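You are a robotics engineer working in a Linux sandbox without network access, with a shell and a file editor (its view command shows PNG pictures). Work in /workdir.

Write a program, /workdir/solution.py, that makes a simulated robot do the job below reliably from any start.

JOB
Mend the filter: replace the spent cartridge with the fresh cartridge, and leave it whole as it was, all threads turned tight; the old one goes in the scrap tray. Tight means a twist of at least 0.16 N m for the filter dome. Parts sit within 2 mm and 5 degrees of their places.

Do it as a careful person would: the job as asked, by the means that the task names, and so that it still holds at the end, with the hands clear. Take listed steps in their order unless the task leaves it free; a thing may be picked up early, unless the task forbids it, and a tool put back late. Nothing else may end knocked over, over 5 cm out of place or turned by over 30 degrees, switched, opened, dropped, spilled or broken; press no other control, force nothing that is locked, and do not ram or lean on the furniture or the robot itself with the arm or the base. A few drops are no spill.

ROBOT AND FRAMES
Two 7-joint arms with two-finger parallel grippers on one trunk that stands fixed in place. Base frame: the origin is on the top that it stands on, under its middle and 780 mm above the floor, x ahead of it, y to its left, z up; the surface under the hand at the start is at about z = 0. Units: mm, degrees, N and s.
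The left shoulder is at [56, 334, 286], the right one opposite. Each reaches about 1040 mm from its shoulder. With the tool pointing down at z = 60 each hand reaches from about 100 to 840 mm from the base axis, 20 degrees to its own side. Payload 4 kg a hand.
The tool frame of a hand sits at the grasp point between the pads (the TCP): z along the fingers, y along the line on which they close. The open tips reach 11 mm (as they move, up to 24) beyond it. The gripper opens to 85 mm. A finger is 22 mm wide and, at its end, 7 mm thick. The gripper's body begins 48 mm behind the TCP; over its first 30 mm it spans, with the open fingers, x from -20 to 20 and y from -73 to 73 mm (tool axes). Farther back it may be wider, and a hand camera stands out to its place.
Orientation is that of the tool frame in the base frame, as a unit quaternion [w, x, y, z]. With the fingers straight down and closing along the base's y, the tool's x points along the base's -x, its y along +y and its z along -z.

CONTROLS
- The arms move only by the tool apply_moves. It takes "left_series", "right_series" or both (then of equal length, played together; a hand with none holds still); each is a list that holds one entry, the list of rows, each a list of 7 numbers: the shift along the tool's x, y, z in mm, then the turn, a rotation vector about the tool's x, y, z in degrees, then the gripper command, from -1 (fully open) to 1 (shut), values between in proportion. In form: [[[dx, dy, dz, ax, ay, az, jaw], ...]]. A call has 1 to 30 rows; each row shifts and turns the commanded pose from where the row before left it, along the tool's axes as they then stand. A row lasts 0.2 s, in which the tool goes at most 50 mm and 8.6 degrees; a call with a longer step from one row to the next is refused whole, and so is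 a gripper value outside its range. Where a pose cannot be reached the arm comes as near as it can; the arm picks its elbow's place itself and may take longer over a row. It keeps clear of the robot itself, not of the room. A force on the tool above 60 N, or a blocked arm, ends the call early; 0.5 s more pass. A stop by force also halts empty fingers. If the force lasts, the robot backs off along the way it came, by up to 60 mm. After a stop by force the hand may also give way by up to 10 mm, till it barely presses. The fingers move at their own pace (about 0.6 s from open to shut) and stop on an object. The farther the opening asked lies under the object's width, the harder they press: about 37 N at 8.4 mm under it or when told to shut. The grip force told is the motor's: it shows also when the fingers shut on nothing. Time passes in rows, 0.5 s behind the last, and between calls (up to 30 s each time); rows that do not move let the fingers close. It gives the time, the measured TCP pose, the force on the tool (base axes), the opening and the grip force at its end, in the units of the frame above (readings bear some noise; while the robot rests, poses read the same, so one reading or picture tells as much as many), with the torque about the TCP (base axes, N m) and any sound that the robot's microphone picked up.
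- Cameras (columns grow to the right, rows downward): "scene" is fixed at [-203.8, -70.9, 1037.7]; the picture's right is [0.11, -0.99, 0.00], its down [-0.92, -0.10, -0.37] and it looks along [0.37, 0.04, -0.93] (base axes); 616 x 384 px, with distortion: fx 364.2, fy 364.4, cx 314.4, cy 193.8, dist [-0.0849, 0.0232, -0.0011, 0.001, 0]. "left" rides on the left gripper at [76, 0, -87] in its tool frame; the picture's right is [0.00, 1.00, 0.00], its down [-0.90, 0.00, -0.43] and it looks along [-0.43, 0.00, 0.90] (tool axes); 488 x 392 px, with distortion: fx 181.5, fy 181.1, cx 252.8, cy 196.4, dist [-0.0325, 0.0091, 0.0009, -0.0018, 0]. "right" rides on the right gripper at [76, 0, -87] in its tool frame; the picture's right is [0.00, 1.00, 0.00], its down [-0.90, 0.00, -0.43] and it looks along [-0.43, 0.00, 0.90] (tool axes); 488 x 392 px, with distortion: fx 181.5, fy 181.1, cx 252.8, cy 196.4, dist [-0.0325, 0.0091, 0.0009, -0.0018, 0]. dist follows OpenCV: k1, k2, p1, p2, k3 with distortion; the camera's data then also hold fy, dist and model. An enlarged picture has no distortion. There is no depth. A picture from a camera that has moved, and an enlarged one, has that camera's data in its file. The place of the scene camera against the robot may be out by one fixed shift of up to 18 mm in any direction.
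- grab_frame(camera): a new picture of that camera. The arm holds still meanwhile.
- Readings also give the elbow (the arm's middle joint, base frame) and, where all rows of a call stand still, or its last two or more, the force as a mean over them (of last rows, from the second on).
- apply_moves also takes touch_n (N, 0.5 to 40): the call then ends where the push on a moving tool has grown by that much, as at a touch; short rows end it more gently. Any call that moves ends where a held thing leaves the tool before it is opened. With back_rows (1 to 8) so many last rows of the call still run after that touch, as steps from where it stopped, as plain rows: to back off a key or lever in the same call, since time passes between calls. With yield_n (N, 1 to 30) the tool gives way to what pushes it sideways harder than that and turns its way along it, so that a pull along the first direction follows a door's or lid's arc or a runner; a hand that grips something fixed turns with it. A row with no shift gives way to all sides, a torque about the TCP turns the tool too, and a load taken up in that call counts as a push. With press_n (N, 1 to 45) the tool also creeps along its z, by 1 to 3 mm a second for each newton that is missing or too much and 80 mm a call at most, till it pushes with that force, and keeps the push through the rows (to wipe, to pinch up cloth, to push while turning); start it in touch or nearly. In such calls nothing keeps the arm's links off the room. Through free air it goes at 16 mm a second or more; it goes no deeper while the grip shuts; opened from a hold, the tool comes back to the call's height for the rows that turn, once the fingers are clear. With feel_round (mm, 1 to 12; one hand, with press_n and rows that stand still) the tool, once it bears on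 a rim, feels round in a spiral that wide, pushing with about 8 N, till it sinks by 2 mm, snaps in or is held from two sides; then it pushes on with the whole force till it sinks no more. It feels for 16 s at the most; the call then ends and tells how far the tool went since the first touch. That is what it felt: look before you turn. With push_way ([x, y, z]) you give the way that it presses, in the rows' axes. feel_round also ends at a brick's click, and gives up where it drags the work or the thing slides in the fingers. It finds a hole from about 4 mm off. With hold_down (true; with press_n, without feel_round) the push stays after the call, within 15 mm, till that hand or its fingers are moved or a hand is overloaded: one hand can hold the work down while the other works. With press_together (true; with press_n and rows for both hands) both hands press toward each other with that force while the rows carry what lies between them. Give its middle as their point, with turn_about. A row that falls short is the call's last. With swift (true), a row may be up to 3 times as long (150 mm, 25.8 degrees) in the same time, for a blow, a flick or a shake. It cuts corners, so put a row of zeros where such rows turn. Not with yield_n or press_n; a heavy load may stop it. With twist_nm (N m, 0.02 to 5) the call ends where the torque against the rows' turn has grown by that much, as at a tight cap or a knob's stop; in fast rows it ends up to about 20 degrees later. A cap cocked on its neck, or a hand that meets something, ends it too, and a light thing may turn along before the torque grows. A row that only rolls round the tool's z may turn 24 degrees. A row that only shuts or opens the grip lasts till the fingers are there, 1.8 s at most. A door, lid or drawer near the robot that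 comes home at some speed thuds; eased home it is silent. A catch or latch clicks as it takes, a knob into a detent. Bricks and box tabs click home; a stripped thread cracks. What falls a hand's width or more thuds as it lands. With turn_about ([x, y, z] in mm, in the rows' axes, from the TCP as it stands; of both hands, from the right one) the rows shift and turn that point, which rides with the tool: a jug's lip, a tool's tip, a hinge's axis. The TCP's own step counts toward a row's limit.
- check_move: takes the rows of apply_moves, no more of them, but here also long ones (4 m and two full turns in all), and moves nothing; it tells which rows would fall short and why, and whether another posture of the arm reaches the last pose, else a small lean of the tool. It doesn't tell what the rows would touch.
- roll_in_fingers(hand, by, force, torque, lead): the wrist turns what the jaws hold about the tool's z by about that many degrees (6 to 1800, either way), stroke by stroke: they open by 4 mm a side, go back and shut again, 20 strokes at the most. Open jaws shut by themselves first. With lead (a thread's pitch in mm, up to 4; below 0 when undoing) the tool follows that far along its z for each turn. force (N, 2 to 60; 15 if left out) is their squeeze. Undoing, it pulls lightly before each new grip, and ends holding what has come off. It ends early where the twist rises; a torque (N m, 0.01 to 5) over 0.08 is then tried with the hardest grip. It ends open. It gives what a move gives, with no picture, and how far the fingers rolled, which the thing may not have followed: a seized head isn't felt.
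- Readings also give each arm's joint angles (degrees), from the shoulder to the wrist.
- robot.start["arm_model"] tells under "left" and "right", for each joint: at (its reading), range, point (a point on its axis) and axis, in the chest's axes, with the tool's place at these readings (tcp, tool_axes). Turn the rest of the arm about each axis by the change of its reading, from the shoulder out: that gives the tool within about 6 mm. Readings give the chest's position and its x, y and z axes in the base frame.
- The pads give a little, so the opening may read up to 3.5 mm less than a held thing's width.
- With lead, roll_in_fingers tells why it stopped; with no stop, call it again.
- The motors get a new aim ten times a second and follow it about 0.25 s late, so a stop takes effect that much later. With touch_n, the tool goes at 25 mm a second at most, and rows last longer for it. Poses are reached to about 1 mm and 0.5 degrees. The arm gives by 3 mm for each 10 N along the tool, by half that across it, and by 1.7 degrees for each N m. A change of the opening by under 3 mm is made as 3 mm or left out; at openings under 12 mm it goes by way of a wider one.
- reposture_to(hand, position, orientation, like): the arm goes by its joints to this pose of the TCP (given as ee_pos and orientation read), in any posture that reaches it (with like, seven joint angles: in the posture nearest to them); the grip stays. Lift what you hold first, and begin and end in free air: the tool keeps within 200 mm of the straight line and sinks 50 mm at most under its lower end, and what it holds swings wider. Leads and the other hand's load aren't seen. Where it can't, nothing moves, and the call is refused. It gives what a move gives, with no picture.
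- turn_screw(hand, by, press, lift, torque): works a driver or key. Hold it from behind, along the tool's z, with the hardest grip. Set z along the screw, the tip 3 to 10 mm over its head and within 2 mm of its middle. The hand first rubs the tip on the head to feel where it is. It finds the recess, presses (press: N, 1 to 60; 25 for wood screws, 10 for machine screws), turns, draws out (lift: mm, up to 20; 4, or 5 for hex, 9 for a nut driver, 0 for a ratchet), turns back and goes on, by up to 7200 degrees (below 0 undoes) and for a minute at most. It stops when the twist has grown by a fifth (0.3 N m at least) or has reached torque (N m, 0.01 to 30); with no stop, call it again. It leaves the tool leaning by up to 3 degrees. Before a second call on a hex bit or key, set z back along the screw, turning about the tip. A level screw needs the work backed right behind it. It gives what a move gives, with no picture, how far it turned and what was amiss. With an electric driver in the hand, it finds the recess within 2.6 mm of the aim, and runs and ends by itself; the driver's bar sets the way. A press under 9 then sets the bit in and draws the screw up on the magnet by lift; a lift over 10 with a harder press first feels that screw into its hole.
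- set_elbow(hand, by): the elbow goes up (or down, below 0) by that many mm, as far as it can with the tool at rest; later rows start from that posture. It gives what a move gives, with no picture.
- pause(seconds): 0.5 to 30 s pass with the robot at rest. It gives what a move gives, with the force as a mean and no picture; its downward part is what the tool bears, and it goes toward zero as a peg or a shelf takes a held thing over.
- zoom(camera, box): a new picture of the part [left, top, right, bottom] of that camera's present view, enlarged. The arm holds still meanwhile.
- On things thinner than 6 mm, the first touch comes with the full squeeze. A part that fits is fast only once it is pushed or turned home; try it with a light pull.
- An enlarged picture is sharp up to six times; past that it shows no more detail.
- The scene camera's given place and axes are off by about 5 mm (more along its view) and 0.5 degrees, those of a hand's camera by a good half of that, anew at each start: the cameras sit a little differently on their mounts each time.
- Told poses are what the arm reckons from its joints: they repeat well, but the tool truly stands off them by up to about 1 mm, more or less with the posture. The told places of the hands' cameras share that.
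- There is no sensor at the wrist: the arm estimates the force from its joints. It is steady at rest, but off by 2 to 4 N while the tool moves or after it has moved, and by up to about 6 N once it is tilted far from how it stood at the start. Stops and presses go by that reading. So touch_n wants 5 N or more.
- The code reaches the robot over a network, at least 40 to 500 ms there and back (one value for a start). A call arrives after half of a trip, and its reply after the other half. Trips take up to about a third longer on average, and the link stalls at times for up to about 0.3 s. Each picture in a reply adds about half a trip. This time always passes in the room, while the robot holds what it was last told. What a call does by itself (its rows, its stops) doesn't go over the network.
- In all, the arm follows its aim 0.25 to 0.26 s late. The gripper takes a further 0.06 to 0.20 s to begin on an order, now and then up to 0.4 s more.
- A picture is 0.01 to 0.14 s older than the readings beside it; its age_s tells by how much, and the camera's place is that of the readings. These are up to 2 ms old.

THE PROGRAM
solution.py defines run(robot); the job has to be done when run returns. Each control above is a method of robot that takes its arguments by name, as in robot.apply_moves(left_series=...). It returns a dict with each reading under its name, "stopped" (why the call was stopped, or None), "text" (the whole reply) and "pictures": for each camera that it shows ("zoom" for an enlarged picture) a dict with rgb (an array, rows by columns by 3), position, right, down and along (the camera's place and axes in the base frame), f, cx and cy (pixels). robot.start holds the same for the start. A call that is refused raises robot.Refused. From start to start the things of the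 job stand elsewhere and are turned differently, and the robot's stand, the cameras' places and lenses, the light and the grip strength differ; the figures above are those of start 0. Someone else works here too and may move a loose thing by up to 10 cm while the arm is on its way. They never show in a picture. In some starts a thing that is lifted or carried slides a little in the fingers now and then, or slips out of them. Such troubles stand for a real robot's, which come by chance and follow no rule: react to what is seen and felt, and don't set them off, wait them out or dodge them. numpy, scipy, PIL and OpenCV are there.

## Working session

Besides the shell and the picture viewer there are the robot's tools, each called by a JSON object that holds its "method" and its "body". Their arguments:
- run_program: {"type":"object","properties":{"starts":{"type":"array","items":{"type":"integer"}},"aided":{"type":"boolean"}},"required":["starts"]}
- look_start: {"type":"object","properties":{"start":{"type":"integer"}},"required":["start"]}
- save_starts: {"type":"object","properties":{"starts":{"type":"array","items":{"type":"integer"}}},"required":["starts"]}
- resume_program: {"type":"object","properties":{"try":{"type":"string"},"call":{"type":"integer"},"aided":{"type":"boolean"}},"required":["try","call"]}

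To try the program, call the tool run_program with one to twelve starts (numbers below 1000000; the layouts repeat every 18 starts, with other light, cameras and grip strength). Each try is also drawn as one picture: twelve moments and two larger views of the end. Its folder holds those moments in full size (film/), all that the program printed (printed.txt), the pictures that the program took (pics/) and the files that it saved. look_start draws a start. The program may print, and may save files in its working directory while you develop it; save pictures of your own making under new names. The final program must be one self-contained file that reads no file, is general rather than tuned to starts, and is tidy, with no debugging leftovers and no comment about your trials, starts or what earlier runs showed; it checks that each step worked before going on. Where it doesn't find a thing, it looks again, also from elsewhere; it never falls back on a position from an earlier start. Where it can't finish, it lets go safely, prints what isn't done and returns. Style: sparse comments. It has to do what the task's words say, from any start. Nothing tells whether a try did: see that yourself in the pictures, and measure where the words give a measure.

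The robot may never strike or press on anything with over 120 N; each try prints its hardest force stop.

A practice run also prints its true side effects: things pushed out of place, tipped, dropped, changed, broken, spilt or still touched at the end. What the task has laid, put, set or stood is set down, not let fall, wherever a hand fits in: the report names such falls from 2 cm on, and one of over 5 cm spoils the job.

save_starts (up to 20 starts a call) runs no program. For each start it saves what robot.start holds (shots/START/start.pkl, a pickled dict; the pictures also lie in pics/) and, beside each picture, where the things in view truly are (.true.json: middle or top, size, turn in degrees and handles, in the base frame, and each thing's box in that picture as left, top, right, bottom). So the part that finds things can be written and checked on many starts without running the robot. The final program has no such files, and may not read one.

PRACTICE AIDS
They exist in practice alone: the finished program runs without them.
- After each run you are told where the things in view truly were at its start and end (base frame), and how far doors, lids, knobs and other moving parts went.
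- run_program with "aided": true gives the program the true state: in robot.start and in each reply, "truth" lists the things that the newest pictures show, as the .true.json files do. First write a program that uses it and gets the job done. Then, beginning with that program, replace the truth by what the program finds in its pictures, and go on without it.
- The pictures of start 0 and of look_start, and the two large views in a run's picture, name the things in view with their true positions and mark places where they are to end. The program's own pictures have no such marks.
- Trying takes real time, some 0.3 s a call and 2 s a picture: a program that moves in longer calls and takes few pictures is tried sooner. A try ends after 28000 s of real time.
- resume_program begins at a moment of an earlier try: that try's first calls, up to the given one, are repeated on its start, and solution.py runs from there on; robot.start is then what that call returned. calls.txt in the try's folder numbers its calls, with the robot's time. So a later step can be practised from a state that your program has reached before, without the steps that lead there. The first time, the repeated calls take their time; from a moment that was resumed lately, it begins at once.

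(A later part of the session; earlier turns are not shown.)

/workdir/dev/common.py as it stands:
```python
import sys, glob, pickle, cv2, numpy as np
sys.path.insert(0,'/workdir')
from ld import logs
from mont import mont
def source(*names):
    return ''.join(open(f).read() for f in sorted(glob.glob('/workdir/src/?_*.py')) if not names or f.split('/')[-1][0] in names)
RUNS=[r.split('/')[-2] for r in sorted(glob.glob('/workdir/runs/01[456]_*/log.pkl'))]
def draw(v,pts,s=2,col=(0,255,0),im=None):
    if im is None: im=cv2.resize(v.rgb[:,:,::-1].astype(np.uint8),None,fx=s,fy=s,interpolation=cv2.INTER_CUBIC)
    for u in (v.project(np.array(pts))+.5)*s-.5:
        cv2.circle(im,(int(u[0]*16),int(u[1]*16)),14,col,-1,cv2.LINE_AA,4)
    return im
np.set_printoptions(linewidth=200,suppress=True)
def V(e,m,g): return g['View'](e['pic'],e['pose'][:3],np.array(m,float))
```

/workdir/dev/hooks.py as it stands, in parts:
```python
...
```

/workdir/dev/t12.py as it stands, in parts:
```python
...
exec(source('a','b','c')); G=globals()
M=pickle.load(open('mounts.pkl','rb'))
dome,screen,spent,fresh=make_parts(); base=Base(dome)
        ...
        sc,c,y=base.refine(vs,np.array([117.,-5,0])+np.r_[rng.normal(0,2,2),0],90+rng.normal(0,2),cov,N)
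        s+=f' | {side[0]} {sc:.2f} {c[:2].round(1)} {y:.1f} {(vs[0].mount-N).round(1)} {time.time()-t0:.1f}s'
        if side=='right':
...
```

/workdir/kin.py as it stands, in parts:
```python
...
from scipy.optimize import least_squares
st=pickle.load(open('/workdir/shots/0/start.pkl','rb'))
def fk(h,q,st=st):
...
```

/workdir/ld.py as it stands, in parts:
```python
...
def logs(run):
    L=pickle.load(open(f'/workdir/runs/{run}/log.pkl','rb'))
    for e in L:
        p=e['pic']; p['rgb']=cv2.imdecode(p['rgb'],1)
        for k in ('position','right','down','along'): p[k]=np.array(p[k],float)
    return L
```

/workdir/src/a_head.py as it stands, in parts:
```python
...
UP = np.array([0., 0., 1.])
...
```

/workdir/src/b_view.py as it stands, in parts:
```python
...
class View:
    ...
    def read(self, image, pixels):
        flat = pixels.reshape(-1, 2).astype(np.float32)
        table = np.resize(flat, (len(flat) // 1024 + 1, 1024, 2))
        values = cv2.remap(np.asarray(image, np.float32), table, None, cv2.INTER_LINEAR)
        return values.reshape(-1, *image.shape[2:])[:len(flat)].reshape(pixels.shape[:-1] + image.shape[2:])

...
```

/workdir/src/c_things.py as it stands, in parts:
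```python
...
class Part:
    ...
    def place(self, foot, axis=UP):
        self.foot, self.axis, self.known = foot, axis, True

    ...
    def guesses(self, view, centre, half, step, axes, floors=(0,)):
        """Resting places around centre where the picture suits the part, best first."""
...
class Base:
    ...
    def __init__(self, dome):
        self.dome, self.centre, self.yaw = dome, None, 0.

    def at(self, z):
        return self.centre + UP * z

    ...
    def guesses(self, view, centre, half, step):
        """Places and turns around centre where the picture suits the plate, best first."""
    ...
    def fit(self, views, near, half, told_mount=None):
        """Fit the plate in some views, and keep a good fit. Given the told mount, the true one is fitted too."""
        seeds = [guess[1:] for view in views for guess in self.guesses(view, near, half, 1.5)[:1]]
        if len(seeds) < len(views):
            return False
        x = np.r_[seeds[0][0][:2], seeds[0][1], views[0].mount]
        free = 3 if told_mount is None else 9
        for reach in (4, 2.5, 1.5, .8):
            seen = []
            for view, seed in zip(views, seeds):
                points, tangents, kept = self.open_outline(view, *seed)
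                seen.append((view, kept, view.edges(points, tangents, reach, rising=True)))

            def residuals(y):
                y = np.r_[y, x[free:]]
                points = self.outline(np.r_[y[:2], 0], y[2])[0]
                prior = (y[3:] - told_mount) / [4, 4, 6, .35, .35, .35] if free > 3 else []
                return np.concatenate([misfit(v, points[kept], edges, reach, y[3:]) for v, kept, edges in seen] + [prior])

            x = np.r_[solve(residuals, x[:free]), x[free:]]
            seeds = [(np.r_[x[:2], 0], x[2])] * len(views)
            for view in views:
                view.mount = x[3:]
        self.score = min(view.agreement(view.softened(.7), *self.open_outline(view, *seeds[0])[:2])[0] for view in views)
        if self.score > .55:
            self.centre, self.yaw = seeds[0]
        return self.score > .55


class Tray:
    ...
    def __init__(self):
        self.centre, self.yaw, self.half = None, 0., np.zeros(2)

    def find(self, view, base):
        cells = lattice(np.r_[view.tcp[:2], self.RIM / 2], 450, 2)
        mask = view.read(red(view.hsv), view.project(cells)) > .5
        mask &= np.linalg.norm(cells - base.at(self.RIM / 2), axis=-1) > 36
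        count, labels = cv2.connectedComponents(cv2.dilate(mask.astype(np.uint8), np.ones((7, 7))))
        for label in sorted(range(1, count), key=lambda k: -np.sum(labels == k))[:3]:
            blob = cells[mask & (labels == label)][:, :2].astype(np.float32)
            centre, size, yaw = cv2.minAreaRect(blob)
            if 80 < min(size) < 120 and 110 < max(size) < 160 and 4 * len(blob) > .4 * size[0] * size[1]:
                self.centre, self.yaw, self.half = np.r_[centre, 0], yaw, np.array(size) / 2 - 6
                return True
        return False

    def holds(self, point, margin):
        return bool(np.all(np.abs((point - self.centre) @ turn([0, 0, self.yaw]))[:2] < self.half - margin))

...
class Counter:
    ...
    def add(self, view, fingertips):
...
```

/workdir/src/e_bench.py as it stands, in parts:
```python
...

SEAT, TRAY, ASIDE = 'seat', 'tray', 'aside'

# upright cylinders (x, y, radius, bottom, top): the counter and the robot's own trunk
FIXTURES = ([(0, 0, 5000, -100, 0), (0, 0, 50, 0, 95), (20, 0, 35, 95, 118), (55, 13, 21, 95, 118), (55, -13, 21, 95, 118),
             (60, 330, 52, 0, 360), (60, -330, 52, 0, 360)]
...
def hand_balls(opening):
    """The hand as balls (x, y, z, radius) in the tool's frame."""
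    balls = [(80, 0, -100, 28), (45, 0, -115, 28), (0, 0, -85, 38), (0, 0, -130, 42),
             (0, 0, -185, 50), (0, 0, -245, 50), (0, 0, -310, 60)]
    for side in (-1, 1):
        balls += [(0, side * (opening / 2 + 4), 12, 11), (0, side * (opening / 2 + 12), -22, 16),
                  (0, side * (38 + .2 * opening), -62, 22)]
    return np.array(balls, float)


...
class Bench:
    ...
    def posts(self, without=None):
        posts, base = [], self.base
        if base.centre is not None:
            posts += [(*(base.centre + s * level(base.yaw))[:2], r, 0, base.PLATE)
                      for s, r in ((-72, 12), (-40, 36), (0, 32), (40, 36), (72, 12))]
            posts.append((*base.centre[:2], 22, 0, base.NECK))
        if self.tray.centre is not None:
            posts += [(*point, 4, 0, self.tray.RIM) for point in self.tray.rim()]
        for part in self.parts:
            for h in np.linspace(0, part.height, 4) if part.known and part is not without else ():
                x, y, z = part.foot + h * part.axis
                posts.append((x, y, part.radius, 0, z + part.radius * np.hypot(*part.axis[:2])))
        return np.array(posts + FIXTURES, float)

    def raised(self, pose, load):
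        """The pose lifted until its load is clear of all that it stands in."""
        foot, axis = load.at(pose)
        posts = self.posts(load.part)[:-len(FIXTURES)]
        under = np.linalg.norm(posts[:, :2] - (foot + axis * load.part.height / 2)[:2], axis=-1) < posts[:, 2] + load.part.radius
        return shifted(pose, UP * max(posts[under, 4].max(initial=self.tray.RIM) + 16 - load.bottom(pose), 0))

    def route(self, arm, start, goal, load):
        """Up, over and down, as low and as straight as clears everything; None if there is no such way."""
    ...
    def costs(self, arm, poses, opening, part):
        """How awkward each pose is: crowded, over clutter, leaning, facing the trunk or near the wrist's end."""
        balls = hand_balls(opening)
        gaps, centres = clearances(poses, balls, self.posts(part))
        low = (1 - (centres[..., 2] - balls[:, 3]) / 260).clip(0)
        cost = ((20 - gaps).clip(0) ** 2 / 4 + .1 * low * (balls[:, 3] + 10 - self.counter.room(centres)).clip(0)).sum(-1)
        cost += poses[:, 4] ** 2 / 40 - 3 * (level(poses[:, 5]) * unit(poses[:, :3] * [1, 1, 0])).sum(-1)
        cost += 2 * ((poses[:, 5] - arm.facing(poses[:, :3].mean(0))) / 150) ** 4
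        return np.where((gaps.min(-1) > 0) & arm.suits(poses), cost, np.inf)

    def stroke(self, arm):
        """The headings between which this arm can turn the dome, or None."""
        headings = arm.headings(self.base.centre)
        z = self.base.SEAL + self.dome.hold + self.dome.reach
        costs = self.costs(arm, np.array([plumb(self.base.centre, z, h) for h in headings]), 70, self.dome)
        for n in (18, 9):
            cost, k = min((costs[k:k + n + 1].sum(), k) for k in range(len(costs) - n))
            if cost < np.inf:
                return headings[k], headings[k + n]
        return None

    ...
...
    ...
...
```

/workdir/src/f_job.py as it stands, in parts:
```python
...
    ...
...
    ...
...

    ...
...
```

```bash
    def grasps(self, arm, part, goal):
        """Poses that take hold of the part, with the load that each gives, best first."""
        angle, floor = tilt(part.axis), part.foot[2] - part.lift(part.axis)
        hold, reach, width, slant = part.hold, part.reach, part.width, 16 if part is self.screen else 91
        if angle > 110:  # on its head, the screen offers only its rim, and is tipped over onto its stub
            hold, reach, width, slant = 8, 9, 2 * part.radius, 91
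        ways = [(part.foot, part.axis)]
        if angle < 8:
            turns = list(product(arm.headings(part.foot), (0, 15, -15, 30, -30)))
        else:
            facing = arm.facing(part.foot)
            turns = list(product(facing + wrap(bearing(part.axis) - facing + np.array([0, 180])), range(-60, 61, 15)))
            if part in (self.spent, self.fresh):
                ways.append((part.foot + part.axis * part.height, -part.axis))
        options = []
        for (foot, axis), (heading, pitch) in product(ways, turns):
            pose = np.r_[foot + hold * axis, 0, pitch, heading]
            along = axes(pose)[:, 2]
            pose = backed(shifted(pose, -reach * along), floor + 2 - 24 * along[2] + 11 * np.hypot(*along[:2]))
            load = Load(part, width, foot, axis, pose)
            if goal == TRAY or angle > 110:
                load.last_tilt = wrap(load.slant + pitch) * (1 if goal == TRAY else 35 / angle)
            if abs(load.last_tilt - load.slant) < 76 and (abs(load.slant) < slant or angle > 110):
                options.append((pose, load))
        costs = self.costs(arm, np.array([pose for pose, _ in options]), width + 20, part)
        costs += [(load.last_tilt - load.slant) ** 2 / 40 for _, load in options]
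        return [options[k] for k in np.argsort(costs) if costs[k] < np.inf]

    def sites(self, part, goal):
        """Points on which the part can be set down, each with a cost."""
        if goal == SEAT:
            return [(0, self.base.at(self.base.SEATS[len(self.stack)]))]
        if goal == TRAY:
            return [(0, self.tray.centre + UP * self.tray.FLOOR)]
        centre, room = self.base.centre, part.radius + 8
        cells = lattice(centre, 200, 10).reshape(-1, 3)
        distance = np.linalg.norm(cells - centre, axis=-1)
        free = (distance > part.radius + 55) & (cells[:, 0] > 50) & (self.counter.room(cells) > room)
        ways = np.linspace(centre + unit(cells - centre) * np.minimum(distance, 85)[:, None], cells, 30)
        cost = distance + 100 * (self.counter.room(ways).min(0) == 0) + 40 * (self.counter.room(cells, lately=True) < room)
        for other in self.parts:
            if other.known and other is not part and other not in self.stack:
                gap = np.linalg.norm((cells - other.middle)[:, :2], axis=-1) - part.radius - other.radius
                free &= gap > 40 + other.height / 2 * np.hypot(*other.axis[:2])
                cost += (80 - gap).clip(0)
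        return [(cost[k] / 2, cells[k]) for k in np.argsort(cost) if free[k]][:25]

    def placings(self, arm, load, goal):
        """Sites for the load, each with the pose that rests it there, best first."""
        options = []
        for cost, site in self.sites(load.part, goal):
            poses = np.array([load.resting(site, heading) for heading in arm.headings(site)])
            options += zip(cost + self.costs(arm, poses, load.width + 20, load.part), [site] * len(poses), poses)
        return [option[1:] for option in sorted(options, key=lambda option: option[0]) if option[0] < np.inf]

    def plans(self, arm, part, goal):
        """Grasps after which the part can be set down at its goal, each with the pose that does so."""
        placings = {}
        for grasp, load in self.grasps(arm, part, goal):
            pitch = round(load.last_tilt - load.slant)
            if pitch not in placings:
                placings[pitch] = self.placings(arm, load, goal)
            if placings[pitch]:
                yield grasp, load, placings[pitch][0][1]

    def hover(self, grasp, part):
        """Where the hand waits before a grasp, with the part in its view."""
        top = part.foot[2] + np.max(part.heights * part.axis[2] + part.radii * np.hypot(*part.axis[:2]))
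        return backed(grasp, top + 55)

    def in_tray(self, part):
        return (part.known and self.tray.holds(part.middle, 10)
                and part.foot[2] - part.lift(part.axis) < self.tray.RIM / 2)
EOF
cat > src/f_job.py <<'EOF'


# ---- the job ----

LOOKOUTS = [(130, 0, 300, 0), (130, -110, 270, 50), (130, 110, 270, -50), (170, -60, 250, -70), (170, 60, 250, 70),
            (320, 0, 320, 0), (320, -220, 320, 0), (320, 220, 320, 0), (500, 0, 320, 0)]


class Job(Bench):
    def __init__(self, robot):
        super().__init__()
        self.arms, self.arm = (Arm(robot, 'right'), Arm(robot, 'left')), None
        self.threaded, self.tight = True, False
        self.home = self.closed_top = None

    # getting about

    def travel(self, goal):
        arm = self.arm
        route = self.route(arm, arm.aim, goal, arm.load)
        if route is None:
            raise Trouble(f'the {arm.side} hand has no free way')
        for pose in route:
            if np.abs(pose - arm.aim).max() > 1:
                arm.go(pose, 20 if arm.load else 35)

    def use(self, arm):
        """Bring one arm in over the work, with the other parked out of its way."""
        if arm is not self.arm:
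            if self.arm:
                self.travel(plumb(LOOKOUTS[0], *LOOKOUTS[0][2:]))
            other = self.arms[arm is self.arms[0]]
            other.swing((450, 470 * other.sign, 380), (-20, 14, 0, 74, 0, 92, 20))
            self.arm = None
            arm.swing((150, 0, 380), (70, 5, 0, 88, 0, 87, -74))
            self.arm = arm
        if not arm.calibrated and self.base.centre is not None and self.stroke(arm):
            self.calibrate()

    def each_arm(self):
        return sorted(self.arms, key=lambda arm: arm is not self.arm)

    # looking

    def overview(self):
        view = self.arm.look()
        self.counter.add(view, view.tcp + 25 * axes(self.arm.aim)[:, 2])
        return view

    def overviews(self):
        """Views of the counter, from one place after another."""
        for arm in self.each_arm():
            self.use(arm)
            for x, y, z, heading in LOOKOUTS:
                pose = plumb((x, y), z, heading)
                route = self.route(arm, arm.aim, pose, None)
                if route and arm.reaches(route):
                    self.travel(pose)
                    yield self.overview()

    def calibrate(self):
        """Find how the camera sits on the hand, from views all round the base."""
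        arm, base, views = self.arm, self.base, []
        low, high = self.stroke(arm)
        for z, heading in ((290, low), (185, low), (185, (low + high) / 2), (185, high), (290, high)):
            self.travel(plumb(base.centre, z, heading))
            views.append(arm.look(base.at(base.PLATE), 85))
        if not base.fit(views, base.centre, 15, arm.told_mount):
            base.centre = None
            raise Trouble('the filter base is not where it was seen')
        arm.mount, arm.calibrated = views[0].mount, True
        self.restack()

    def find_base(self):
        base, self.home = self.base, None
        for view in self.overviews():
            tried = []
            for _, centre, _ in base.guesses(view, view.tcp * [1, 1, 0], 300, 2.5):
                if len(tried) < 3 and all(apart(centre, other) > 30 for other in tried):
                    tried.append(centre)
                    if base.fit([self.arm.look(centre + UP * base.PLATE, 85)], centre, 8):
                        self.restack()
                        self.tray.find(view, base)
                        return
        raise Trouble('the filter base is not to be seen')

    def check_base(self):
        """Measure the base anew, and tell how far it has moved and turned."""
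        base = self.base
        centre, yaw = base.centre, base.yaw
        if not base.fit([self.arm.look(base.at(base.PLATE), 80)], centre, 6):
            base.centre = None
            raise Trouble('the filter base is not where it was seen')
        self.restack()
        return apart(base.centre, centre), base.yaw - yaw

    def restack(self):
        for part, z in zip(self.stack, self.base.SEATS):
            part.place(self.base.at(self.base.SEAL if part is self.dome and self.threaded else z))

    def find_tray(self):
        if not any(self.tray.find(view, self.base) for view in self.overviews()):
            raise Trouble('the scrap tray is not to be seen')

    def floors(self, point):
        in_tray = self.tray.centre is not None and self.tray.holds(point, 0)
        return (self.tray.FLOOR,) if in_tray else (0., self.base.PLATE)

    def sight(self, part, foot, axis, seated=False):
        """A close look for the part near a place: the score, and the foot and axis that fit best."""
        middle = foot + axis * part.height / 2
        view = self.arm.look(middle, .45 * part.height + 22)
        upright = tilt(axis) < 8
        ways = [UP] if upright else [turn(UP * a) @ axis for a in range(-12, 13, 4)]
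        above = self.base.NECK + 1 if seated and part is not self.dome else -np.inf
        fits = [(0., foot, axis)]
        for floor in (foot[2],) if seated else self.floors(middle):
            for _, guess, way in part.guesses(view, middle, 9, 1.2, ways, (floor,))[:1]:
                score, found, way = part.refine(view, guess, way, (10, .5, .3 if upright else 3), above)
                way = UP if upright else way
                fits.append((score, np.r_[found[:2], floor + part.lift(way)], way))
        return max(fits, key=lambda fit: fit[0])

    def sits(self, part, seat):
        """Whether the part is seen standing on a seat of the filter."""
        score, foot, _ = self.sight(part, seat, UP, seated=True)
        if score > part.match and apart(foot, seat) < 2.5:
            part.place(foot)
            return True
        return False

    def search(self, part):
        """Find a part that is standing or lying somewhere on the counter."""
        lying = [turn(level(a) * angle) @ UP for angle in part.tilts for a in np.arange(0, 360, 15.)]
        for view in self.overviews():
            centre = np.r_[view.tcp[:2], part.height / 2]
            fits = []
            for ways in ([UP], lying):
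                guesses = part.guesses(view, centre, 300, 2.5, ways, (0, self.base.PLATE))
                fits += [self.sight(part, foot, axis) for foot, axis in islice(self.distinct(part, view, guesses), 3)]
                score, foot, axis = max(fits, key=lambda fit: fit[0], default=(0, None, None))
                if score > part.match + (.15 if len(ways) == 1 else 0):
                    return part.place(foot, axis)
        raise Trouble(f'the {part.name} is not to be seen')

    def distinct(self, part, view, guesses):
        """The guesses that are worth a closer look, and are neither another part nor an earlier guess."""
        taken = []
        for score, foot, axis in guesses:
            middle = foot + axis * part.height / 2
            pixel = view.project(middle)
            if score < max(.3, .7 * guesses[0][0] - .2):
                return
            if any(np.linalg.norm(pixel - p) < 15 * view.scale(middle) and axis @ a > .7 for p, a in taken):
                continue
            if not any(other.known and other.hides(middle[None], view.eye, other.foot, other.axis, 3)[0] for other in self.parts):
                taken.append((pixel, axis))
                yield foot, axis

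    def look_in_hand(self):
        """Correct the load's place in the fingers, where it has slid."""
        arm, load, part = self.arm, self.arm.load, self.arm.load.part
        foot, axis = load.at(arm.pose)
        view = arm.look(foot + axis * part.height / 2, .3 * part.height + 24)
        above = self.base.NECK + 1 if part is not self.dome and apart(foot, self.base.centre) < 10 else -np.inf
        foot, axis = load.at(arm.pose)
        fits = [part.refine(view, foot + slide * axis, axis, (1.5, 4, 2), above) for slide in (0, -6, 6)]
        score, found, way = max(fits, key=lambda fit: fit[0])
        if score > .6 * part.match:
            shift = found + way * part.hold - foot - axis * part.hold
            across = shift - (shift @ axis) * axis
            way = way if way @ axis < np.cos(np.radians(3)) else axis
            held = foot + axis * part.hold + shift - across * (np.linalg.norm(across) < 2)
            load.fix(held - way * part.hold, way, arm.pose)

    def over_filter(self):
        """Put a hand that can turn the dome above the filter, and give the headings of its stroke."""
        arm = next((arm for arm in self.each_arm() if self.stroke(arm)), None)
        if arm is None:
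            raise Trouble('neither hand has room to turn the dome')
        self.use(arm)
        low, high = self.stroke(arm)
        self.travel(plumb(self.base.centre, 195, np.clip(arm.aim[5], low + 40, high - 40)))
        self.check_base()
        return low, high

    def take_stock(self):
        """See what the filter holds after a mishap."""
        self.over_filter()
        self.arm.grip(85)
        while self.stack and not self.threaded and not self.sits(self.stack[-1], self.stack[-1].foot):
            self.stack.pop().known = False
        for part in ((self.spent, self.fresh), (self.screen,), (self.dome,), ())[len(self.stack)]:
            if not part.known and self.sits(part, self.base.at(self.base.SEATS[len(self.stack)])):
                self.stack.append(part)
                break

    # carrying

    def plan(self, part, goal):
        """Choose an arm and a grasp. What can't go straight to its goal is first stood up near the filter."""
        goals = (ASIDE,) if goal == ASIDE or goal == SEAT and tilt(part.axis) > 40 else (goal, ASIDE)
        for goal, arm in product(goals, self.each_arm()):
            for grasp, load, rest in islice(self.plans(arm, part, goal), 12):
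                self.use(arm)
                hover, lifted = self.hover(grasp, part), self.raised(grasp, load)
                there, on = self.route(arm, arm.aim, hover, None), self.route(arm, lifted, self.raised(rest, load), load)
                if there and on and arm.reaches(there + [grasp, lifted] + on + [rest]):
                    return goal, grasp, load
        raise Trouble(f'neither hand can take the {part.name}')

    def approach(self, part, goal):
        """Bring the open hand over the part, as it is seen from there."""
        for _ in range(3):
            chosen, grasp, load = self.plan(part, goal)
            self.arm.opening = load.width + 20
            self.travel(self.hover(grasp, part))
            if part in self.stack:
                self.check_base()
            foot, axis = load.at(grasp)
            score, found, way = self.sight(part, foot, axis, part in self.stack)
            if score < part.match:
                break
            part.place(found, way)
            if np.linalg.norm(found - foot) < 8:
                grasp[5] += wrap(bearing(way) - bearing(axis)) if tilt(way) > 8 else 0
                return chosen, shifted(grasp, found - load.at(grasp)[0]), load
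        if part not in self.stack:
            part.known = False
        raise Trouble(f'the {part.name} is not where it was seen')

    def take(self, part, goal):
        goal, grasp, load = self.approach(part, goal)
        arm, seated = self.arm, part in self.stack
        arm.settle(self.hover(grasp, part))
        met = arm.feel(grasp, 10, 5)
        if not met:
            arm.settle(grasp)
        if met or abs(arm.grip(0) - load.width) > 5:
            part.known = seated
            raise Trouble(f'the fingers missed the {part.name}')
        if seated:
            self.stack.pop()
            self.check_base()
        arm.load, part.known = load, False
        arm.go(shifted(arm.aim, 7 * UP), 3)
        if part is self.dome and seated and self.check_base()[0] > 2:
            arm.go(grasp, 3)
            arm.load, self.threaded = None, True
            self.stack.append(part)
            raise Trouble('the dome still holds on to the base')
        return goal

    def lower(self, site, heading, goal):
        """Set the load down by touch; at a seat, feel round for the way in."""
        arm, load = self.arm, self.arm.load
        nudges = [0 * UP] * 2
        if goal == SEAT:
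            nudges += [r * level(heading + a + 20 * r) for r in (1.5, 3) for a in (0., 180., 60., 240., 120., 300.)]
        for nudge in nudges:
            rest = load.resting(site + nudge, heading)
            arm.settle(np.r_[rest[:2], max(arm.aim[2], rest[2] + 22), rest[3:]])
            if arm.aim[2] > rest[2] + 35 and not arm.feel(shifted(rest, 22 * UP), 8, 5):
                arm.settle(arm.aim)
            met = arm.feel(shifted(rest, -10 * UP), 6, 2.5)
            self.look_in_hand()
            if met and load.bottom(arm.pose) - site[2] < 3 + load.part.height / 30:
                return
            arm.go(shifted(arm.aim, 6 * UP), 6)
        if goal == ASIDE:
            self.counter.block(site)
        raise Trouble(f'the {load.part.name} did not go down to its place')

    def let_go(self):
        arm, load = self.arm, self.arm.load
        arm.load = None
        arm.grip(min(max(arm.opening, arm['finger_gap'] + 20 * (arm.opening == 0)), 85))
        if load:
            load.part.place(*load.at(arm.pose))
        arm.go(self.hover(arm.aim, load.part) if load else backed(arm.aim, 195), 12)

    def put(self, goal):
        arm, load, part = self.arm, self.arm.load, self.arm.load.part
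        arm.go(self.raised(arm.aim, load), 10)
        if goal == ASIDE:
            self.overview()
        for site, rest in self.placings(arm, load, goal)[:20]:
            route = self.route(arm, arm.aim, self.raised(rest, load), load)
            if route and arm.reaches(route + [rest]):
                break
        else:
            raise Trouble(f'there is no place for the {part.name}')
        self.travel(route[-1])
        if goal == SEAT:
            self.check_base()
            site = self.base.at(site[2])
        if goal == TRAY:
            view = arm.look(site, 70)
            around = site + 32 * level(rest[5] + np.arange(-70, 71, 10.))
            if view.read(red(view.hsv), view.project(around)).mean() < .4:
                self.tray.centre = None
                raise Trouble('the scrap tray is not where it was seen')
        self.look_in_hand()
        self.lower(site, rest[5], goal)
        self.let_go()
        if goal == SEAT:
            self.check_base()
            if self.sits(part, self.base.at(site[2])):
                return self.stack.append(part)
        else:
            score, foot, axis = self.sight(part, part.foot, part.axis)
            if score > part.match:
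                return part.place(foot, axis)
        part.known = False
        raise Trouble(f'the {part.name} is not standing where it was put')

    # the thread

    def feel_top(self):
        """The height at which the shut fingers touch the top of the dome."""
        arm = self.arm
        above = plumb(self.base.centre, 178, arm.aim[5])
        arm.grip(0)
        arm.go(above)
        for _ in range(3):
            met = arm.feel(shifted(above, -24 * UP), 7, 2)
            z = arm.pose[2]
            if not met or z < above[2] - 8:
                break
        arm.go(shifted(above, 17 * UP))
        if not met:
            raise Trouble('the dome is not felt on the base')
        return z

    def grip_dome(self, foot, heading):
        """Take a new grip on the dome, whose foot is at the given height."""
        arm, dome = self.arm, self.dome
        pose = plumb(self.pivot, foot + dome.hold + dome.reach, heading)
        if arm.aim[2] > pose[2] + 30:
            arm.grip(dome.width + 20)
            self.travel(np.r_[pose[:2], 195, pose[3:]])
            if arm.feel(pose, 10, 5):
                raise Trouble('the fingers missed the dome')
        else:
            arm.play([plumb(self.pivot, self.grip_height, arm.aim[5])])
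            arm.grip(dome.width + 12)
            arm.go(pose)
        arm.settle(pose)
        self.grip_height = pose[2]
        if abs(arm.grip(0) - dome.width) > 5:
            raise Trouble('the fingers missed the dome')

    def twist(self, by, push, **options):
        """Turn the dome while pressing it down by push (mm), so that the loose base stays put.

        Gives how far the hand turned, how far the base did, and whether the twist ended the turn.
        """
        arm, start, lead = self.arm, self.arm.aim[5], self.base.PITCH / 360
        slack = -np.sign(by) if options else 0
        arm.play([plumb(self.pivot, self.grip_height - push, start + slack)] * 2)
        goal = plumb(self.pivot, self.grip_height - push + by * lead, start + by)
        stopped = arm.play(arm.line(goal, 5, 4 if push > 2 else 8), **options)
        if stopped and not options:
            raise Trouble(stopped)
        self.grip_height += (arm.aim[5] - start) * lead
        return arm.aim[5] - start, self.check_base()[1], stopped

    def realign(self):
        """If the base has turned along, take the weight off it and bring it back by the tight dome."""
        for _ in range(3):
            centre, yaw = self.home
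            if abs(yaw - self.base.yaw) < 3.5 and apart(centre, self.base.centre) < 2:
                return
            self.pivot = self.pivot + centre - self.base.centre
            self.twist(yaw - self.base.yaw, -2.5)

    def unscrew(self):
        low, high = self.over_filter()
        arm, base = self.arm, self.base
        self.home, self.pivot, self.tight = self.home or (base.centre, base.yaw), base.centre, False
        self.closed_top = self.closed_top or self.feel_top()
        rise, turned, push = base.SEATS[2] - base.SEAL, 0., 4.
        self.grip_dome(base.SEAL, low)
        while turned < 360 * rise / base.PITCH + 175:
            if arm.aim[5] > high - 5:
                self.grip_dome(base.SEAL + min(turned * base.PITCH / 360, rise), low)
            went, followed, _ = self.twist(min(10 + 2 * turned, 90, high - arm.aim[5]), push)
            if followed > 3:
                self.realign()
                push += 3
                if push > 10:
                    raise Trouble('the dome will not come loose')
            else:
                turned += went
                push = 1.5 if turned > 90 else push
        self.threaded = False
        self.restack()
        self.let_go()

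    def screw_on(self):
        """The dome is tight when the base, pressed onto the counter, begins to turn with it."""
        low, high = self.over_filter()
        arm, base = self.arm, self.base
        self.home, self.pivot, self.threaded = self.home or (base.centre, base.yaw), base.centre, True
        turned, probes = 0., 0
        self.grip_dome(base.SEATS[2], high)
        while turned < 1440:
            if arm.aim[5] < low + 5:
                self.grip_dome(max(base.SEATS[2] - turned * base.PITCH / 360, base.SEAL), high)
            if probes:
                went, followed, _ = self.twist(-3.5, 4.5)
                probes -= 1
                if followed < -1.1:
                    break
            else:
                went, followed, stopped = self.twist(max(-30, low - arm.aim[5]), 4, twist_nm=.2)
                probes = 3 if stopped or followed < -1.1 else 0
            turned -= min(went, -1)
        self.realign()
        self.let_go()
        self.tight = turned < 1440 and self.feel_top() < self.closed_top + 2.5
        if not self.tight:
            self.unscrew()
            self.put(self.take(self.dome, ASIDE))
            raise Trouble('the dome did not run down its thread')

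    # the order of work

    def step(self):
        """Do what comes next. True once all is done and seen to be so."""
        order = [self.fresh, self.screen, self.dome]
        lost = [part for part in self.parts if not part.known]
        if self.base.centre is None:
            self.find_base()
            self.take_stock()
        elif self.tray.centre is None:
            self.find_tray()
        elif lost:
            self.search(lost[0])
        elif self.stack != order[:len(self.stack)]:
            top = self.stack[-1]
            if self.threaded:
                self.unscrew()
            self.put(self.take(top, TRAY if top is self.spent else ASIDE))
        elif not self.in_tray(self.spent):
            self.put(self.take(self.spent, TRAY))
        elif self.stack != order:
            self.put(self.take(order[len(self.stack)], SEAT))
        elif not self.tight:
            self.screw_on()
        else:
            self.find_tray()
            score, foot, axis = self.sight(self.spent, self.spent.foot, self.spent.axis)
            self.spent.foot, self.spent.axis, self.spent.known = foot, axis, score > .8 * self.spent.match
            return self.in_tray(self.spent)
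        return False

    def recover(self):
        if self.arm and self.arm.load:
            if self.base.centre is None:
                self.base.centre = self.pivot
            self.put(ASIDE)
        elif self.arm:
            self.let_go()
        if self.base.centre is not None:
            self.take_stock()

    def give_up(self):
        try:
            if self.arm and self.arm.load:
                self.arm.feel(shifted(self.arm.aim, -UP * (self.arm.load.bottom(self.arm.aim) + 10)), 6, 2.5)
            if self.arm:
                self.let_go()
        except Trouble as trouble:
            print(trouble)
        left = [(self.in_tray(self.spent) if self.tray.centre is not None else False, 'the spent cartridge is not in the tray'),
                (self.fresh in self.stack, 'the fresh cartridge is not in the filter'),
                (self.fresh in self.stack and self.screen in self.stack, 'the brass screen is not on the fresh cartridge'),
                (self.tight, 'the dome is not screwed back on')]
        print('Not done:', '; '.join(text for done, text in left if not done) or 'the last check')


def run(robot):
    job, troubles, pending = Job(robot), 0, False
    for _ in range(60):
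        try:
            if pending:
                job.recover()
                pending = False
            if job.step():
                print('Done: the fresh cartridge is in, the dome is tight, and the spent cartridge is in the tray.')
                return
        except Trouble as trouble:
            print(f'Setback: {trouble}')
            troubles, pending = troubles + 1, True
            if troubles > 12:
                break
    job.give_up()
EOF
cat > dev/hooks.py <<'EOF'


# ======== development hooks ========
import pickle, traceback, time as _time
_OUT=open('log.txt','w'); LOG=[]; T={}; _J=[None]; _depth=[0]
np.set_printoptions(suppress=True,linewidth=200)
def _now():
    j=_J[0]; return max(a.reply.get('time_s',0) for a in j.arms) if j else 0
def note(*a): _OUT.write(f'{_now():5.0f} '+'  '*_depth[0]+' '.join(str(x) for x in a)+'\n'); _OUT.flush()
def _f(x):
    if isinstance(x,Part): return x.name.split()[0]
    if isinstance(x,Arm): return x.side
    if isinstance(x,Load): return f'load(slant {x.slant:.0f} foot {np.round(x.foot,1)})'
    if isinstance(x,(View,)): return 'view'
    if isinstance(x,np.ndarray): return str(np.round(x,2 if np.abs(x).max(initial=0)<=1 else 1).tolist())
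    if isinstance(x,(float,np.floating)): return f'{x:.2f}'
    if isinstance(x,(tuple,list)): return '('+', '.join(_f(v) for v in x[:6])+')'
    return str(x)[:60]
def _wrap(cls,name,enter=False,extra=None):
    fn=getattr(cls,name)
    def w(self,*a,**k):
        if enter: note('>',name,*map(_f,a))
        _depth[0]+=1
        try: r=fn(self,*a,**k)
        finally: _depth[0]-=1
        if not enter or r is not None: note('<' if enter else '-',name,*([] if enter else map(_f,a)),'=',_f(r),extra(self,*a) if extra else '')
        return r
    setattr(cls,name,w)
_NAME={'dome':'filter dome','brass screen':'brass screen','spent cartridge':'spent cartridge','fresh cartridge':'fresh cartridge'}
def _true(part):
    t=T.get(_NAME[part.name]); return f"TRUE mid {t['centre']} tilt {t.get('tilt')} foot_z {t['centre'][2]-part.height/2}" if t else ''
for n in ('use','calibrate','find_base','find_tray','search','take_stock','take','put','lower','unscrew','screw_on','recover','realign','let_go','plan','feel_top'):
    if n!='use': _wrap(Job,n,True)
_wrap(Job,'sight',extra=lambda s,p,*a:_true(p))
_wrap(Job,'check_base',extra=lambda s:f"{s.base.score:.2f} {_f(s.base.centre)} {s.base.yaw:.1f} "+(f"TRUE yaw {T['filter base']['yaw']}" if 'filter base' in T else ''))
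_wrap(Job,'look_in_hand',extra=lambda s:f'{_f(s.arm.load)} foot {_f(s.arm.load.at(s.arm.pose)[0])} '+_true(s.arm.load.part))
_wrap(Job,'twist',extra=lambda s,*a:f"z {s.arm.pose[2]:.1f} h {s.arm.pose[5]:.0f} F {s.arm['contact_force'][2]} T {s.arm['wrist_torque'][2]}")
_wrap(Job,'travel',extra=lambda s,*a:f"j {s.arm['joint angles'].astype(int).tolist()}")
_wrap(Job,'stroke') if False else None
_wrap(Arm,'swing',extra=lambda s,*a:f"j {s['joint angles'].astype(int).tolist()} {_f(s.pose)}")
_wrap(Arm,'feel',extra=lambda s,*a:f"{_f(s.pose)} F {s['contact_force'].tolist()}")
_wrap(Base,'fit',extra=lambda s,v,*a:f'{getattr(s,"score",0):.2f} mount {_f(v[0].mount)}') if False else None
_ask=Arm.ask
def _ask2(self,control,**k):
    r=_ask(self,control,**k)
    for t in r.get('truth',[]) or []: T[t['name']]=t
    if control=='check_move' and 'fall short' in r['text']: note('check_move:',r['text'][:200].replace('\n',' '))
    if r.get('sound') or 'heard' in r.get('text',''): note('heard',[l for l in r['text'].split('\n') if 'heard' in l])
    if r.get('stopped') and not ('touch_n' in k or 'twist_nm' in k): note('stopped:',r['stopped'][:150])
    return r
Arm.ask=_ask2
_look=Arm.look
def _look2(self,*a,**k):
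    v=_look(self,*a,**k); p=dict(v.picture); p['rgb']=cv2.imencode('.png',np.asarray(p['rgb'],np.uint8))[1]
    LOG.append(dict(tag='/'.join(f.name for f in traceback.extract_stack()[:-1] if hasattr(Job,f.name)),side=self.side,pic=p,pose=self.pose,mount=self.mount,truth=dict(T),time=_now(),args=a,
                    load=self.load and (self.load.part.name,*self.load.at(self.pose))))
    return v
Arm.look=_look2
_cal=Job.calibrate
def _cal2(self):
    _cal(self); note('mount',self.arm.side,_f(self.arm.mount-self.arm.told_mount),f'{self.base.score:.2f}',_f(self.base.centre),f'{self.base.yaw:.1f}')
Job.calibrate=_cal2
_init=Job.__init__
def _init2(self,robot): _init(self,robot); _J[0]=self
Job.__init__=_init2
_print=print
def print(*a): note('PRINT',*a); _print(f'{_now():.0f}',*[str(x)[:110] for x in a])
_run=run
def epilogue(job): pass
def run(robot):
    try:
        _run(robot); epilogue(_J[0])
    except Exception: note(traceback.format_exc()); _print(traceback.format_exc()[-900:])
    pickle.dump(LOG,open('log.pkl','wb'))
EOF
cat > mk.sh <<'EOF'
#!/bin/sh
# ./mk.sh [dev files...]
cd /workdir; cat src/?_*.py "$@" > solution.py; python -m py_compile solution.py
EOF
./mk.sh dev/hooks.py; wc -l src/?_*.py; python -m pyflakes solution.py 2>/dev/null | head
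```

```text
   52 src/a_head.py
   94 src/b_view.py
  258 src/c_things.py
  193 src/d_arm.py
  167 src/e_bench.py
  498 src/f_job.py
 1262 total
```

```bash
cd /workdir && python - <<'EOF'
def sub(f,*pairs):
    s=open(f).read()
    for a,b in pairs:
        assert a in s,(f,a)
        s=s.replace(a,b)
    open(f,'w').write(s)
sub('src/c_things.py',
("self.dome, self.centre, self.yaw = dome, None, 0.","self.dome, self.centre, self.yaw, self.known = dome, None, 0., False"),
("""        seeds = [guess[1:] for view in views for guess in self.guesses(view, near, half, 1.5)[:1]]
""","""        self.known = False
        seeds = [guess[1:] for view in views for guess in self.guesses(view, near, half, 1.5)[:1]]
"""),
("""            self.centre, self.yaw = seeds[0]
        return self.score > .55
""","""            (self.centre, self.yaw), self.known = seeds[0], True
        return self.known
"""),
("self.centre, self.yaw, self.half = None, 0., np.zeros(2)","self.centre, self.yaw, self.half, self.known = np.zeros(3), 0., np.zeros(2), False"),
("self.centre, self.yaw, self.half = np.r_[centre, 0], yaw, np.array(size) / 2 - 6","self.centre, self.yaw, self.half, self.known = np.r_[centre, 0], yaw, np.array(size) / 2 - 6, True"),
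("        return bool(np.all(np.abs((point","        return self.known and bool(np.all(np.abs((point"))
sub('src/e_bench.py',("if self.tray.centre is not None:","if self.tray.known:"))
sub('src/f_job.py',
("if not arm.calibrated and self.base.centre is not None and","if not arm.calibrated and self.base.known and"),
("            base.centre = None\n",""),
("""        in_tray = self.tray.centre is not None and self.tray.holds(point, 0)
        return (self.tray.FLOOR,) if in_tray else""","""        return (self.tray.FLOOR,) if self.tray.holds(point, 0) else"""),
("self.tray.centre = None","self.tray.known = False"),
("""        if self.base.centre is None:
            self.find_base()""","""        if not self.base.known:
            self.find_base()"""),
("elif self.tray.centre is None:","elif not self.tray.known:"),
("""            if self.base.centre is None:
                self.base.centre = self.pivot
""",""),
("""        if self.base.centre is not None:
            self.take_stock()""","""        if self.base.known:
            self.take_stock()"""),
("self.in_tray(self.spent) if self.tray.centre is not None else False","self.in_tray(self.spent)"),
("self.home = self.closed_top = None","self.home = self.closed_top = self.pivot = self.grip_height = None"))
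EOF
cat > dev/edit.py <<'EOF'
def sub(f,*pairs):
    s=open('/workdir/'+f).read()
    for a,b in pairs:
        assert s.count(a)>=1,(f,a)
        s=s.replace(a,b)
    open('/workdir/'+f,'w').write(s)
EOF
./mk.sh dev/hooks.py
```

```text
(no output)
```

{"method": "run_program", "body": {"starts": [19], "aided": true}}

```text
start 19: the program ran to its end; ended at 49 s after 27 calls; force stops 0; side effects: none; picture: runs/018_start19/film.png
truly, at the start (base frame, mm): fresh cartridge middle [192.0, -173.0, 31.0], turned 30.0 degrees; filter dome middle [117.0, -5.0, 79.0], turned -90.0 degrees; filter scrap top [87.0, 200.0, 4.0], turned -90.0 degrees; filter leaflet middle [357.0, -245.0, 115.0], turned -90.0 degrees; measuring jug middle [560.0, 220.0, 73.0], turned 78.0 degrees; rinsing bowl middle [320.0, 220.0, 40.0], turned -90.0 degrees; cleaner plug middle [648.0, -350.0, 150.0], turned -90.0 degrees; funnel middle [555.0, 10.0, 63.0], turned -65.0 degrees; kitchen scale middle [335.0, 15.0, 9.0], turned -86.0 degrees; kitchen scale tare button middle [253.0, -46.0, 19.0], slid to -0.0 (shut 0.0, open 2.0); cleaner cord middle [616.0, -377.0, 36.0]; cleaner lid middle [498.0, -500.0, 124.0], turned to -0.0 degrees (shut 0.0, open 95.0); tarry glass downstem middle [238.0, -404.0, 8.0], turned -97.0 degrees; ultrasonic cleaner middle [490.0, -500.0, 61.0], turned -90.0 degrees; cartridge stand middle [97.0, -175.0, 9.0], turned -90.0 degrees; wide tarry glass bowl middle [300.0, -490.0, 27.0], turned -90.0 degrees
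truly, at the end (base frame, mm): fresh cartridge middle [192.0, -173.0, 31.0], turned 30.0 degrees; brass screen middle [117.0, -5.0, 89.0], turned -90.0 degrees; filter dome middle [117.0, -5.0, 79.0], turned -90.0 degrees; filter scrap top [87.0, 200.0, 4.0], turned -90.0 degrees; filter base middle [117.0, 6.0, 19.0], turned -90.0 degrees; kitchen scale tare button middle [253.0, -46.0, 19.0], slid to -0.0 (shut 0.0, open 2.0); cartridge stand middle [97.0, -175.0, 9.0], turned -90.0 degrees; scrap tray middle [87.0, 200.0, 14.0], turned -90.0 degrees; kitchen scale middle [335.0, 15.0, 9.0], turned -86.0 degrees; filter leaflet middle [357.0, -245.0, 115.0], turned -90.0 degrees; rinsing bowl middle [320.0, 220.0, 40.0], turned -90.0 degrees; measuring jug middle [560.0, 220.0, 73.0], turned 78.0 degrees
truly, parts that move: kitchen scale tare button slides from 0 (shut) to 2 (open) mm: -0 at the start, -0 to -0 on the way, -0 at the end; cleaner lid turns from 0 (shut) to 95 (open) degrees: -0 at the start, -0 to -0 on the way, -0 at the end
Traceback (most recent call last):
  File "solution.py", line 1330, in run
    _run(robot); epilogue(_J[0])
    ~~~~^^^^^^^
  File "solution.py", line 1250, in run
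    if job.step():
       ~~~~~~~~^^
  File "solution.py", line 1197, in step
    self.take_stock()
    ~~~~~~~~~~~~~~~^^
  File "solution.py", line 1282, in w
    try: r=fn(self,*a,**k)
           ~~^^^^^^^^^^^^^
  File "solution.py", line 951, in take_stock
    self.over_filter()
    ~~~~~~~~~~~~~~~~^^
  File "solution.py", line 944, in over_filter
    low, high = self.stroke(arm)
    ^^^^^^^^^
TypeError: cannot unpack non-iterable NoneType object
```

```bash
cd /workdir && cut -c1-220 runs/018_start19/log.txt | head -40
```

```text
    0 > find_base
    8   - swing (450, 470, 380) (-20, 14, 0, 74, 0, 92) = None j [-20, 13, 0, 77, 0, 89, 19] [450.0, 470.1, 380.4, -0.1, 0.1, 0.2]
   22   - swing (150, 0, 380) (70, 5, 0, 88, 0, 87) = None j [67, 4, -7, 88, 0, 87, -75] [150.2, -0.3, 380.5, -0.0, -0.1, 0.2]
   24   - travel [130.0, 0.0, 300.0, 0.0, 0.0, 0.0] = None j [68, 5, -9, 102, 0, 72, -78]
   31 > take_stock
   31   > calibrate
   34     - travel [119.0, -8.6, 290.0, 0.0, 0.0, -51.0] = None j [71, 4, -8, 105, 0, 70, -131]
   37     - travel [119.0, -8.6, 185.0, 0.0, 0.0, -51.0] = None j [75, 12, -4, 118, 1, 50, -131]
   41     - travel [119.0, -8.6, 185.0, 0.0, 0.0, -6.0] = None j [68, 12, -12, 117, 2, 49, -88]
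   44     - travel [119.0, -8.6, 185.0, 0.0, 0.0, 39.0] = None j [62, 13, -20, 117, 5, 49, -46]
   47     - travel [119.0, -8.6, 290.0, 0.0, 0.0, 39.0] = None j [59, 4, -21, 105, 1, 70, -42]
   48   mount right [-1.1, 1.0, -5.8, -0.3, -0.2, -0.1] 0.94 [118.0, -4.8, 0.0] -90.1
   48 Traceback (most recent call last):
  File "solution.py", line 1330, in run
    _run(robot); epilogue(_J[0])
    ~~~~^^^^^^^
  File "solution.py", line 1250, in run
    if job.step():
       ~~~~~~~~^^
  File "solution.py", line 1197, in step
    self.take_stock()
    ~~~~~~~~~~~~~~~^^
  File "solution.py", line 1282, in w
    try: r=fn(self,*a,**k)
           ~~^^^^^^^^^^^^^
  File "solution.py", line 951, in take_stock
    self.over_filter()
    ~~~~~~~~~~~~~~~~^^
  File "solution.py", line 944, in over_filter
    low, high = self.stroke(arm)
    ^^^^^^^^^
TypeError: cannot unpack non-iterable NoneType object
```

```bash
cd /workdir && python - <<'EOF'
import sys; sys.path.insert(0,'dev')
from edit import sub
sub('src/e_bench.py',
("""        balls += [(0, side * (opening / 2 + 4), 12, 11), (0, side * (opening / 2 + 12), -22, 16),
                  (0, side * (38 + .2 * opening), -62, 22)]""",
"""        balls += [(0, side * (opening / 2 + 1), 14, 9), (0, side * (opening / 2 + 4), -10, 11),
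                  (0, side * (opening / 2 + 12), -36, 15), (0, side * (36 + .2 * opening), -62, 22)]"""),
("(20, 0, 35, 95, 118), (55, 13, 21, 95, 118), (55, -13, 21, 95, 118)","(20, 0, 35, 95, 118), (54, 12, 17, 95, 118), (54, -12, 17, 95, 118)"),
("(gaps.min(-1) > 0)","(gaps.min(-1) > -3)"),
("for h in headings]), 70, self.dome)","for h in headings]), 60, self.dome)"),
("width + 20","width + SLACK"),
("SEAT, TRAY, ASIDE = 'seat', 'tray', 'aside'\n","SEAT, TRAY, ASIDE = 'seat', 'tray', 'aside'\nSLACK = 16  # the fingers open this much wider than what they take\n"))
sub('src/f_job.py',("width + 20","width + SLACK"),("+ 20 * (arm.opening == 0)","+ SLACK * (arm.opening == 0)"),("dome.width + 12","dome.width + 11"))
EOF
./mk.sh dev/hooks.py
cat > dev/t14.py <<'EOF'
from common import *
import time
exec(source()); G=globals()
class R: start=pickle.load(open('/workdir/shots/0/start.pkl','rb'))
FR=[(44,-76),(192,-173),(0,-254),(30,-85),(167,-206),(176,-174),(181,148),(168,-108),(120,-260),(28,-241),(5,-205),(23,-240),(177,-117),(172,-173),(197,-129),(-4,-247),(167,-115),(187,-33)]
M=pickle.load(open('mounts.pkl','rb'))
e=logs('016_start19')[0]; v=V(e,M['016_start19'],G)
for k,F in enumerate(FR):
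    j=Job(R); j.base.centre=np.array([117.,-5,0]); j.base.yaw=90; j.base.known=True; j.restack(); j.tray.find(v,j.base); j.counter.add(v,v.tcp-25*UP)
    j.fresh.place(np.array([*F,0.])); r,l=j.arms; t0=time.time()
    if k==0: print(j.tray.centre,j.tray.half,j.stroke(r),j.stroke(l))
    s=f'{k} {F}'
    j.threaded=False; j.restack()
    for part,goal in ((j.dome,ASIDE),(j.screen,ASIDE),(j.spent,TRAY),(j.fresh,SEAT),(j.screen,SEAT),(j.dome,SEAT)):
        for arm in (r,l):
            p=next(j.plans(arm,part,goal),None)
            if p: break
        else: s+=' NONE'; break
        if arm is l: r,l=l,r
        g,load,rest=p
        if part in j.stack: j.stack.pop()
        way=j.route(arm,j.raised(g,load),j.raised(rest,load),load)
        s+=f' | {part.name[:2]} {arm.side[0]} {g[4]:.0f}/{g[5]:.0f}>{rest[5]:.0f}'+(f' {rest[:2].round()}' if goal==ASIDE else '')+(f' z{way[0][2]:.0f}'+'d'*(len(way)-3) if way else ' NOWAY')
        part.place(*load.at(rest))
        if goal==SEAT: j.stack.append(part)
    print(s,f'{time.time()-t0:.1f}s')
EOF
cd dev; python t14.py
```

```text
[ 86.69999695 204.5          0.        ] [63. 45.] (np.float64(-40.503948884035594), np.float64(139.4960511159644)) (np.float64(-149.7993005099073), np.float64(30.20069949009269))
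0 (44, -76) | do r 0/9>-17 [187. -75.] z200 | br r 0/9>2 [187.  65.] z134 | sp r 0/9>47 z110 | fr r 0/-57>9 z110d | br r 0/2>9 z134 | do r 0/-17>9 z200 0.4s
1 (192, -173) | do r 0/9>14 [177.  95.] z200 | br r 0/9>-34 [177. -65.] z134 | sp r 0/9>47 z110 | fr r -15/-80>139 z150 | br r 0/-34>9 z134 | do r 0/14>9 z200 0.4s
2 (0, -254) | do r 0/9>-17 [187. -75.] z200 | br r 0/9>2 [187.  65.] z134 | sp r 0/9>47 z110 | fr r 30/125>49 z189d | br r 0/2>9 z134 | do r 0/-17>9 z200 0.6s
3 (30, -85) | do r 0/9>-17 [187. -75.] z200 | br r 0/9>2 [187.  65.] z134 | sp r 0/9>47 z110 | fr r 0/-54>9 z110d | br r 0/2>9 z134 | do r 0/-17>9 z200 0.5s
4 (167, -206) | do r 0/9>-17 [187. -75.] z200 | br r 0/9>2 [187.  65.] z134 | sp r 0/9>47 z110 | fr r 15/29>-11 z190 | br r 0/2>9 z134 | do r 0/-17>9 z200 0.5s
5 (176, -174) | do r 0/9>14 [177.  95.] z200 | br r 0/9>-34 [177. -65.] z134 | sp r 0/9>47 z110 | fr r 15/23>9 z110 | br r 0/-34>9 z134 | do r 0/14>9 z200 0.4s
6 (181, 148) | do r 0/9>-17 [187. -75.] z200 | br r 0/9>107 [77. 95.] z134 | sp r 0/9>47 z110 | fr r 0/-5>9 z110 | br r 0/107>9 z134 | do r 0/-17>9 z200 0.4s
7 (168, -108) | do r 0/9>14 [177.  95.] z200 | br r 0/9>80 [57. 85.] z134d | sp r 0/9>47 z110 | fr r 0/-6>9 z110 | br r 0/80>9 z134d | do r 0/14>9 z200 0.5s
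8 (120, -260) | do r 0/9>-17 [187. -75.] z200 | br r 0/9>2 [187.  65.] z134 | sp r 0/9>47 z110 | fr r 30/29>49 z129 | br r 0/2>9 z134 | do r 0/-17>9 z200 0.4s
9 (28, -241) | do r 0/9>-17 [187. -75.] z200 | br r 0/9>2 [187.  65.] z134 | sp r 0/9>47 z110 | fr r 30/87>49 z149 | br r 0/2>9 z134 | do r 0/-17>9 z200 0.5s
10 (5, -205) | do r 0/9>-17 [187. -75.] z200 | br r 0/9>2 [187.  65.] z134 | sp r 0/9>47 z110 | fr r -30/252>229 z149 | br r 0/2>9 z134 | do r 0/-17>9 z200 0.5s
11 (23, -240) | do r 0/9>-17 [187. -75.] z200 | br r 0/9>2 [187.  65.] z134 | sp r 0/9>47 z110 | fr r 30/129>49 z249d | br r 0/2>9 z134 | do r 0/-17>9 z200 0.7s
12 (177, -117) | do r 0/9>14 [177.  95.] z200 | br r 0/9>80 [57. 85.] z134d | sp r 0/9>47 z110 | fr r 0/-19>9 z110 | br r 0/80>9 z134d | do r 0/14>9 z200 0.5s
13 (172, -173) | do r 0/9>14 [177.  95.] z200 | br r 0/9>-34 [177. -65.] z134 | sp r 0/9>47 z110 | fr r 15/14>9 z110 | br r 0/-34>9 z134 | do r 0/14>9 z200 0.5s
14 (197, -129) | do r 0/9>14 [177.  95.] z200 | br r 0/9>80 [57. 85.] z134d | sp r 0/9>47 z110 | fr r 0/-65>9 z110 | br r 0/80>9 z134d | do r 0/14>9 z200 0.5s
15 (-4, -247) | do r 0/9>-17 [187. -75.] z200 | br r 0/9>2 [187.  65.] z134 | sp r 0/9>47 z110 | fr r 30/135>49 z269d | br r 0/2>9 z134 | do r 0/-17>9 z200 0.8s
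16 (167, -115) | do r 0/9>14 [177.  95.] z200 | br r 0/9>80 [57. 85.] z134d | sp r 0/9>47 z110 | fr r 0/-7>9 z110 | br r 0/80>9 z134d | do r 0/14>9 z200 0.5s
17 (187, -33) | do r 0/9>14 [177.  95.] z200 | br r 0/9>80 [57. 85.] z134d | sp r 0/9>47 z110 | fr r 0/-14>9 z110 | br r 0/80>9 z134d | do r 0/14>9 z200 0.5s
```

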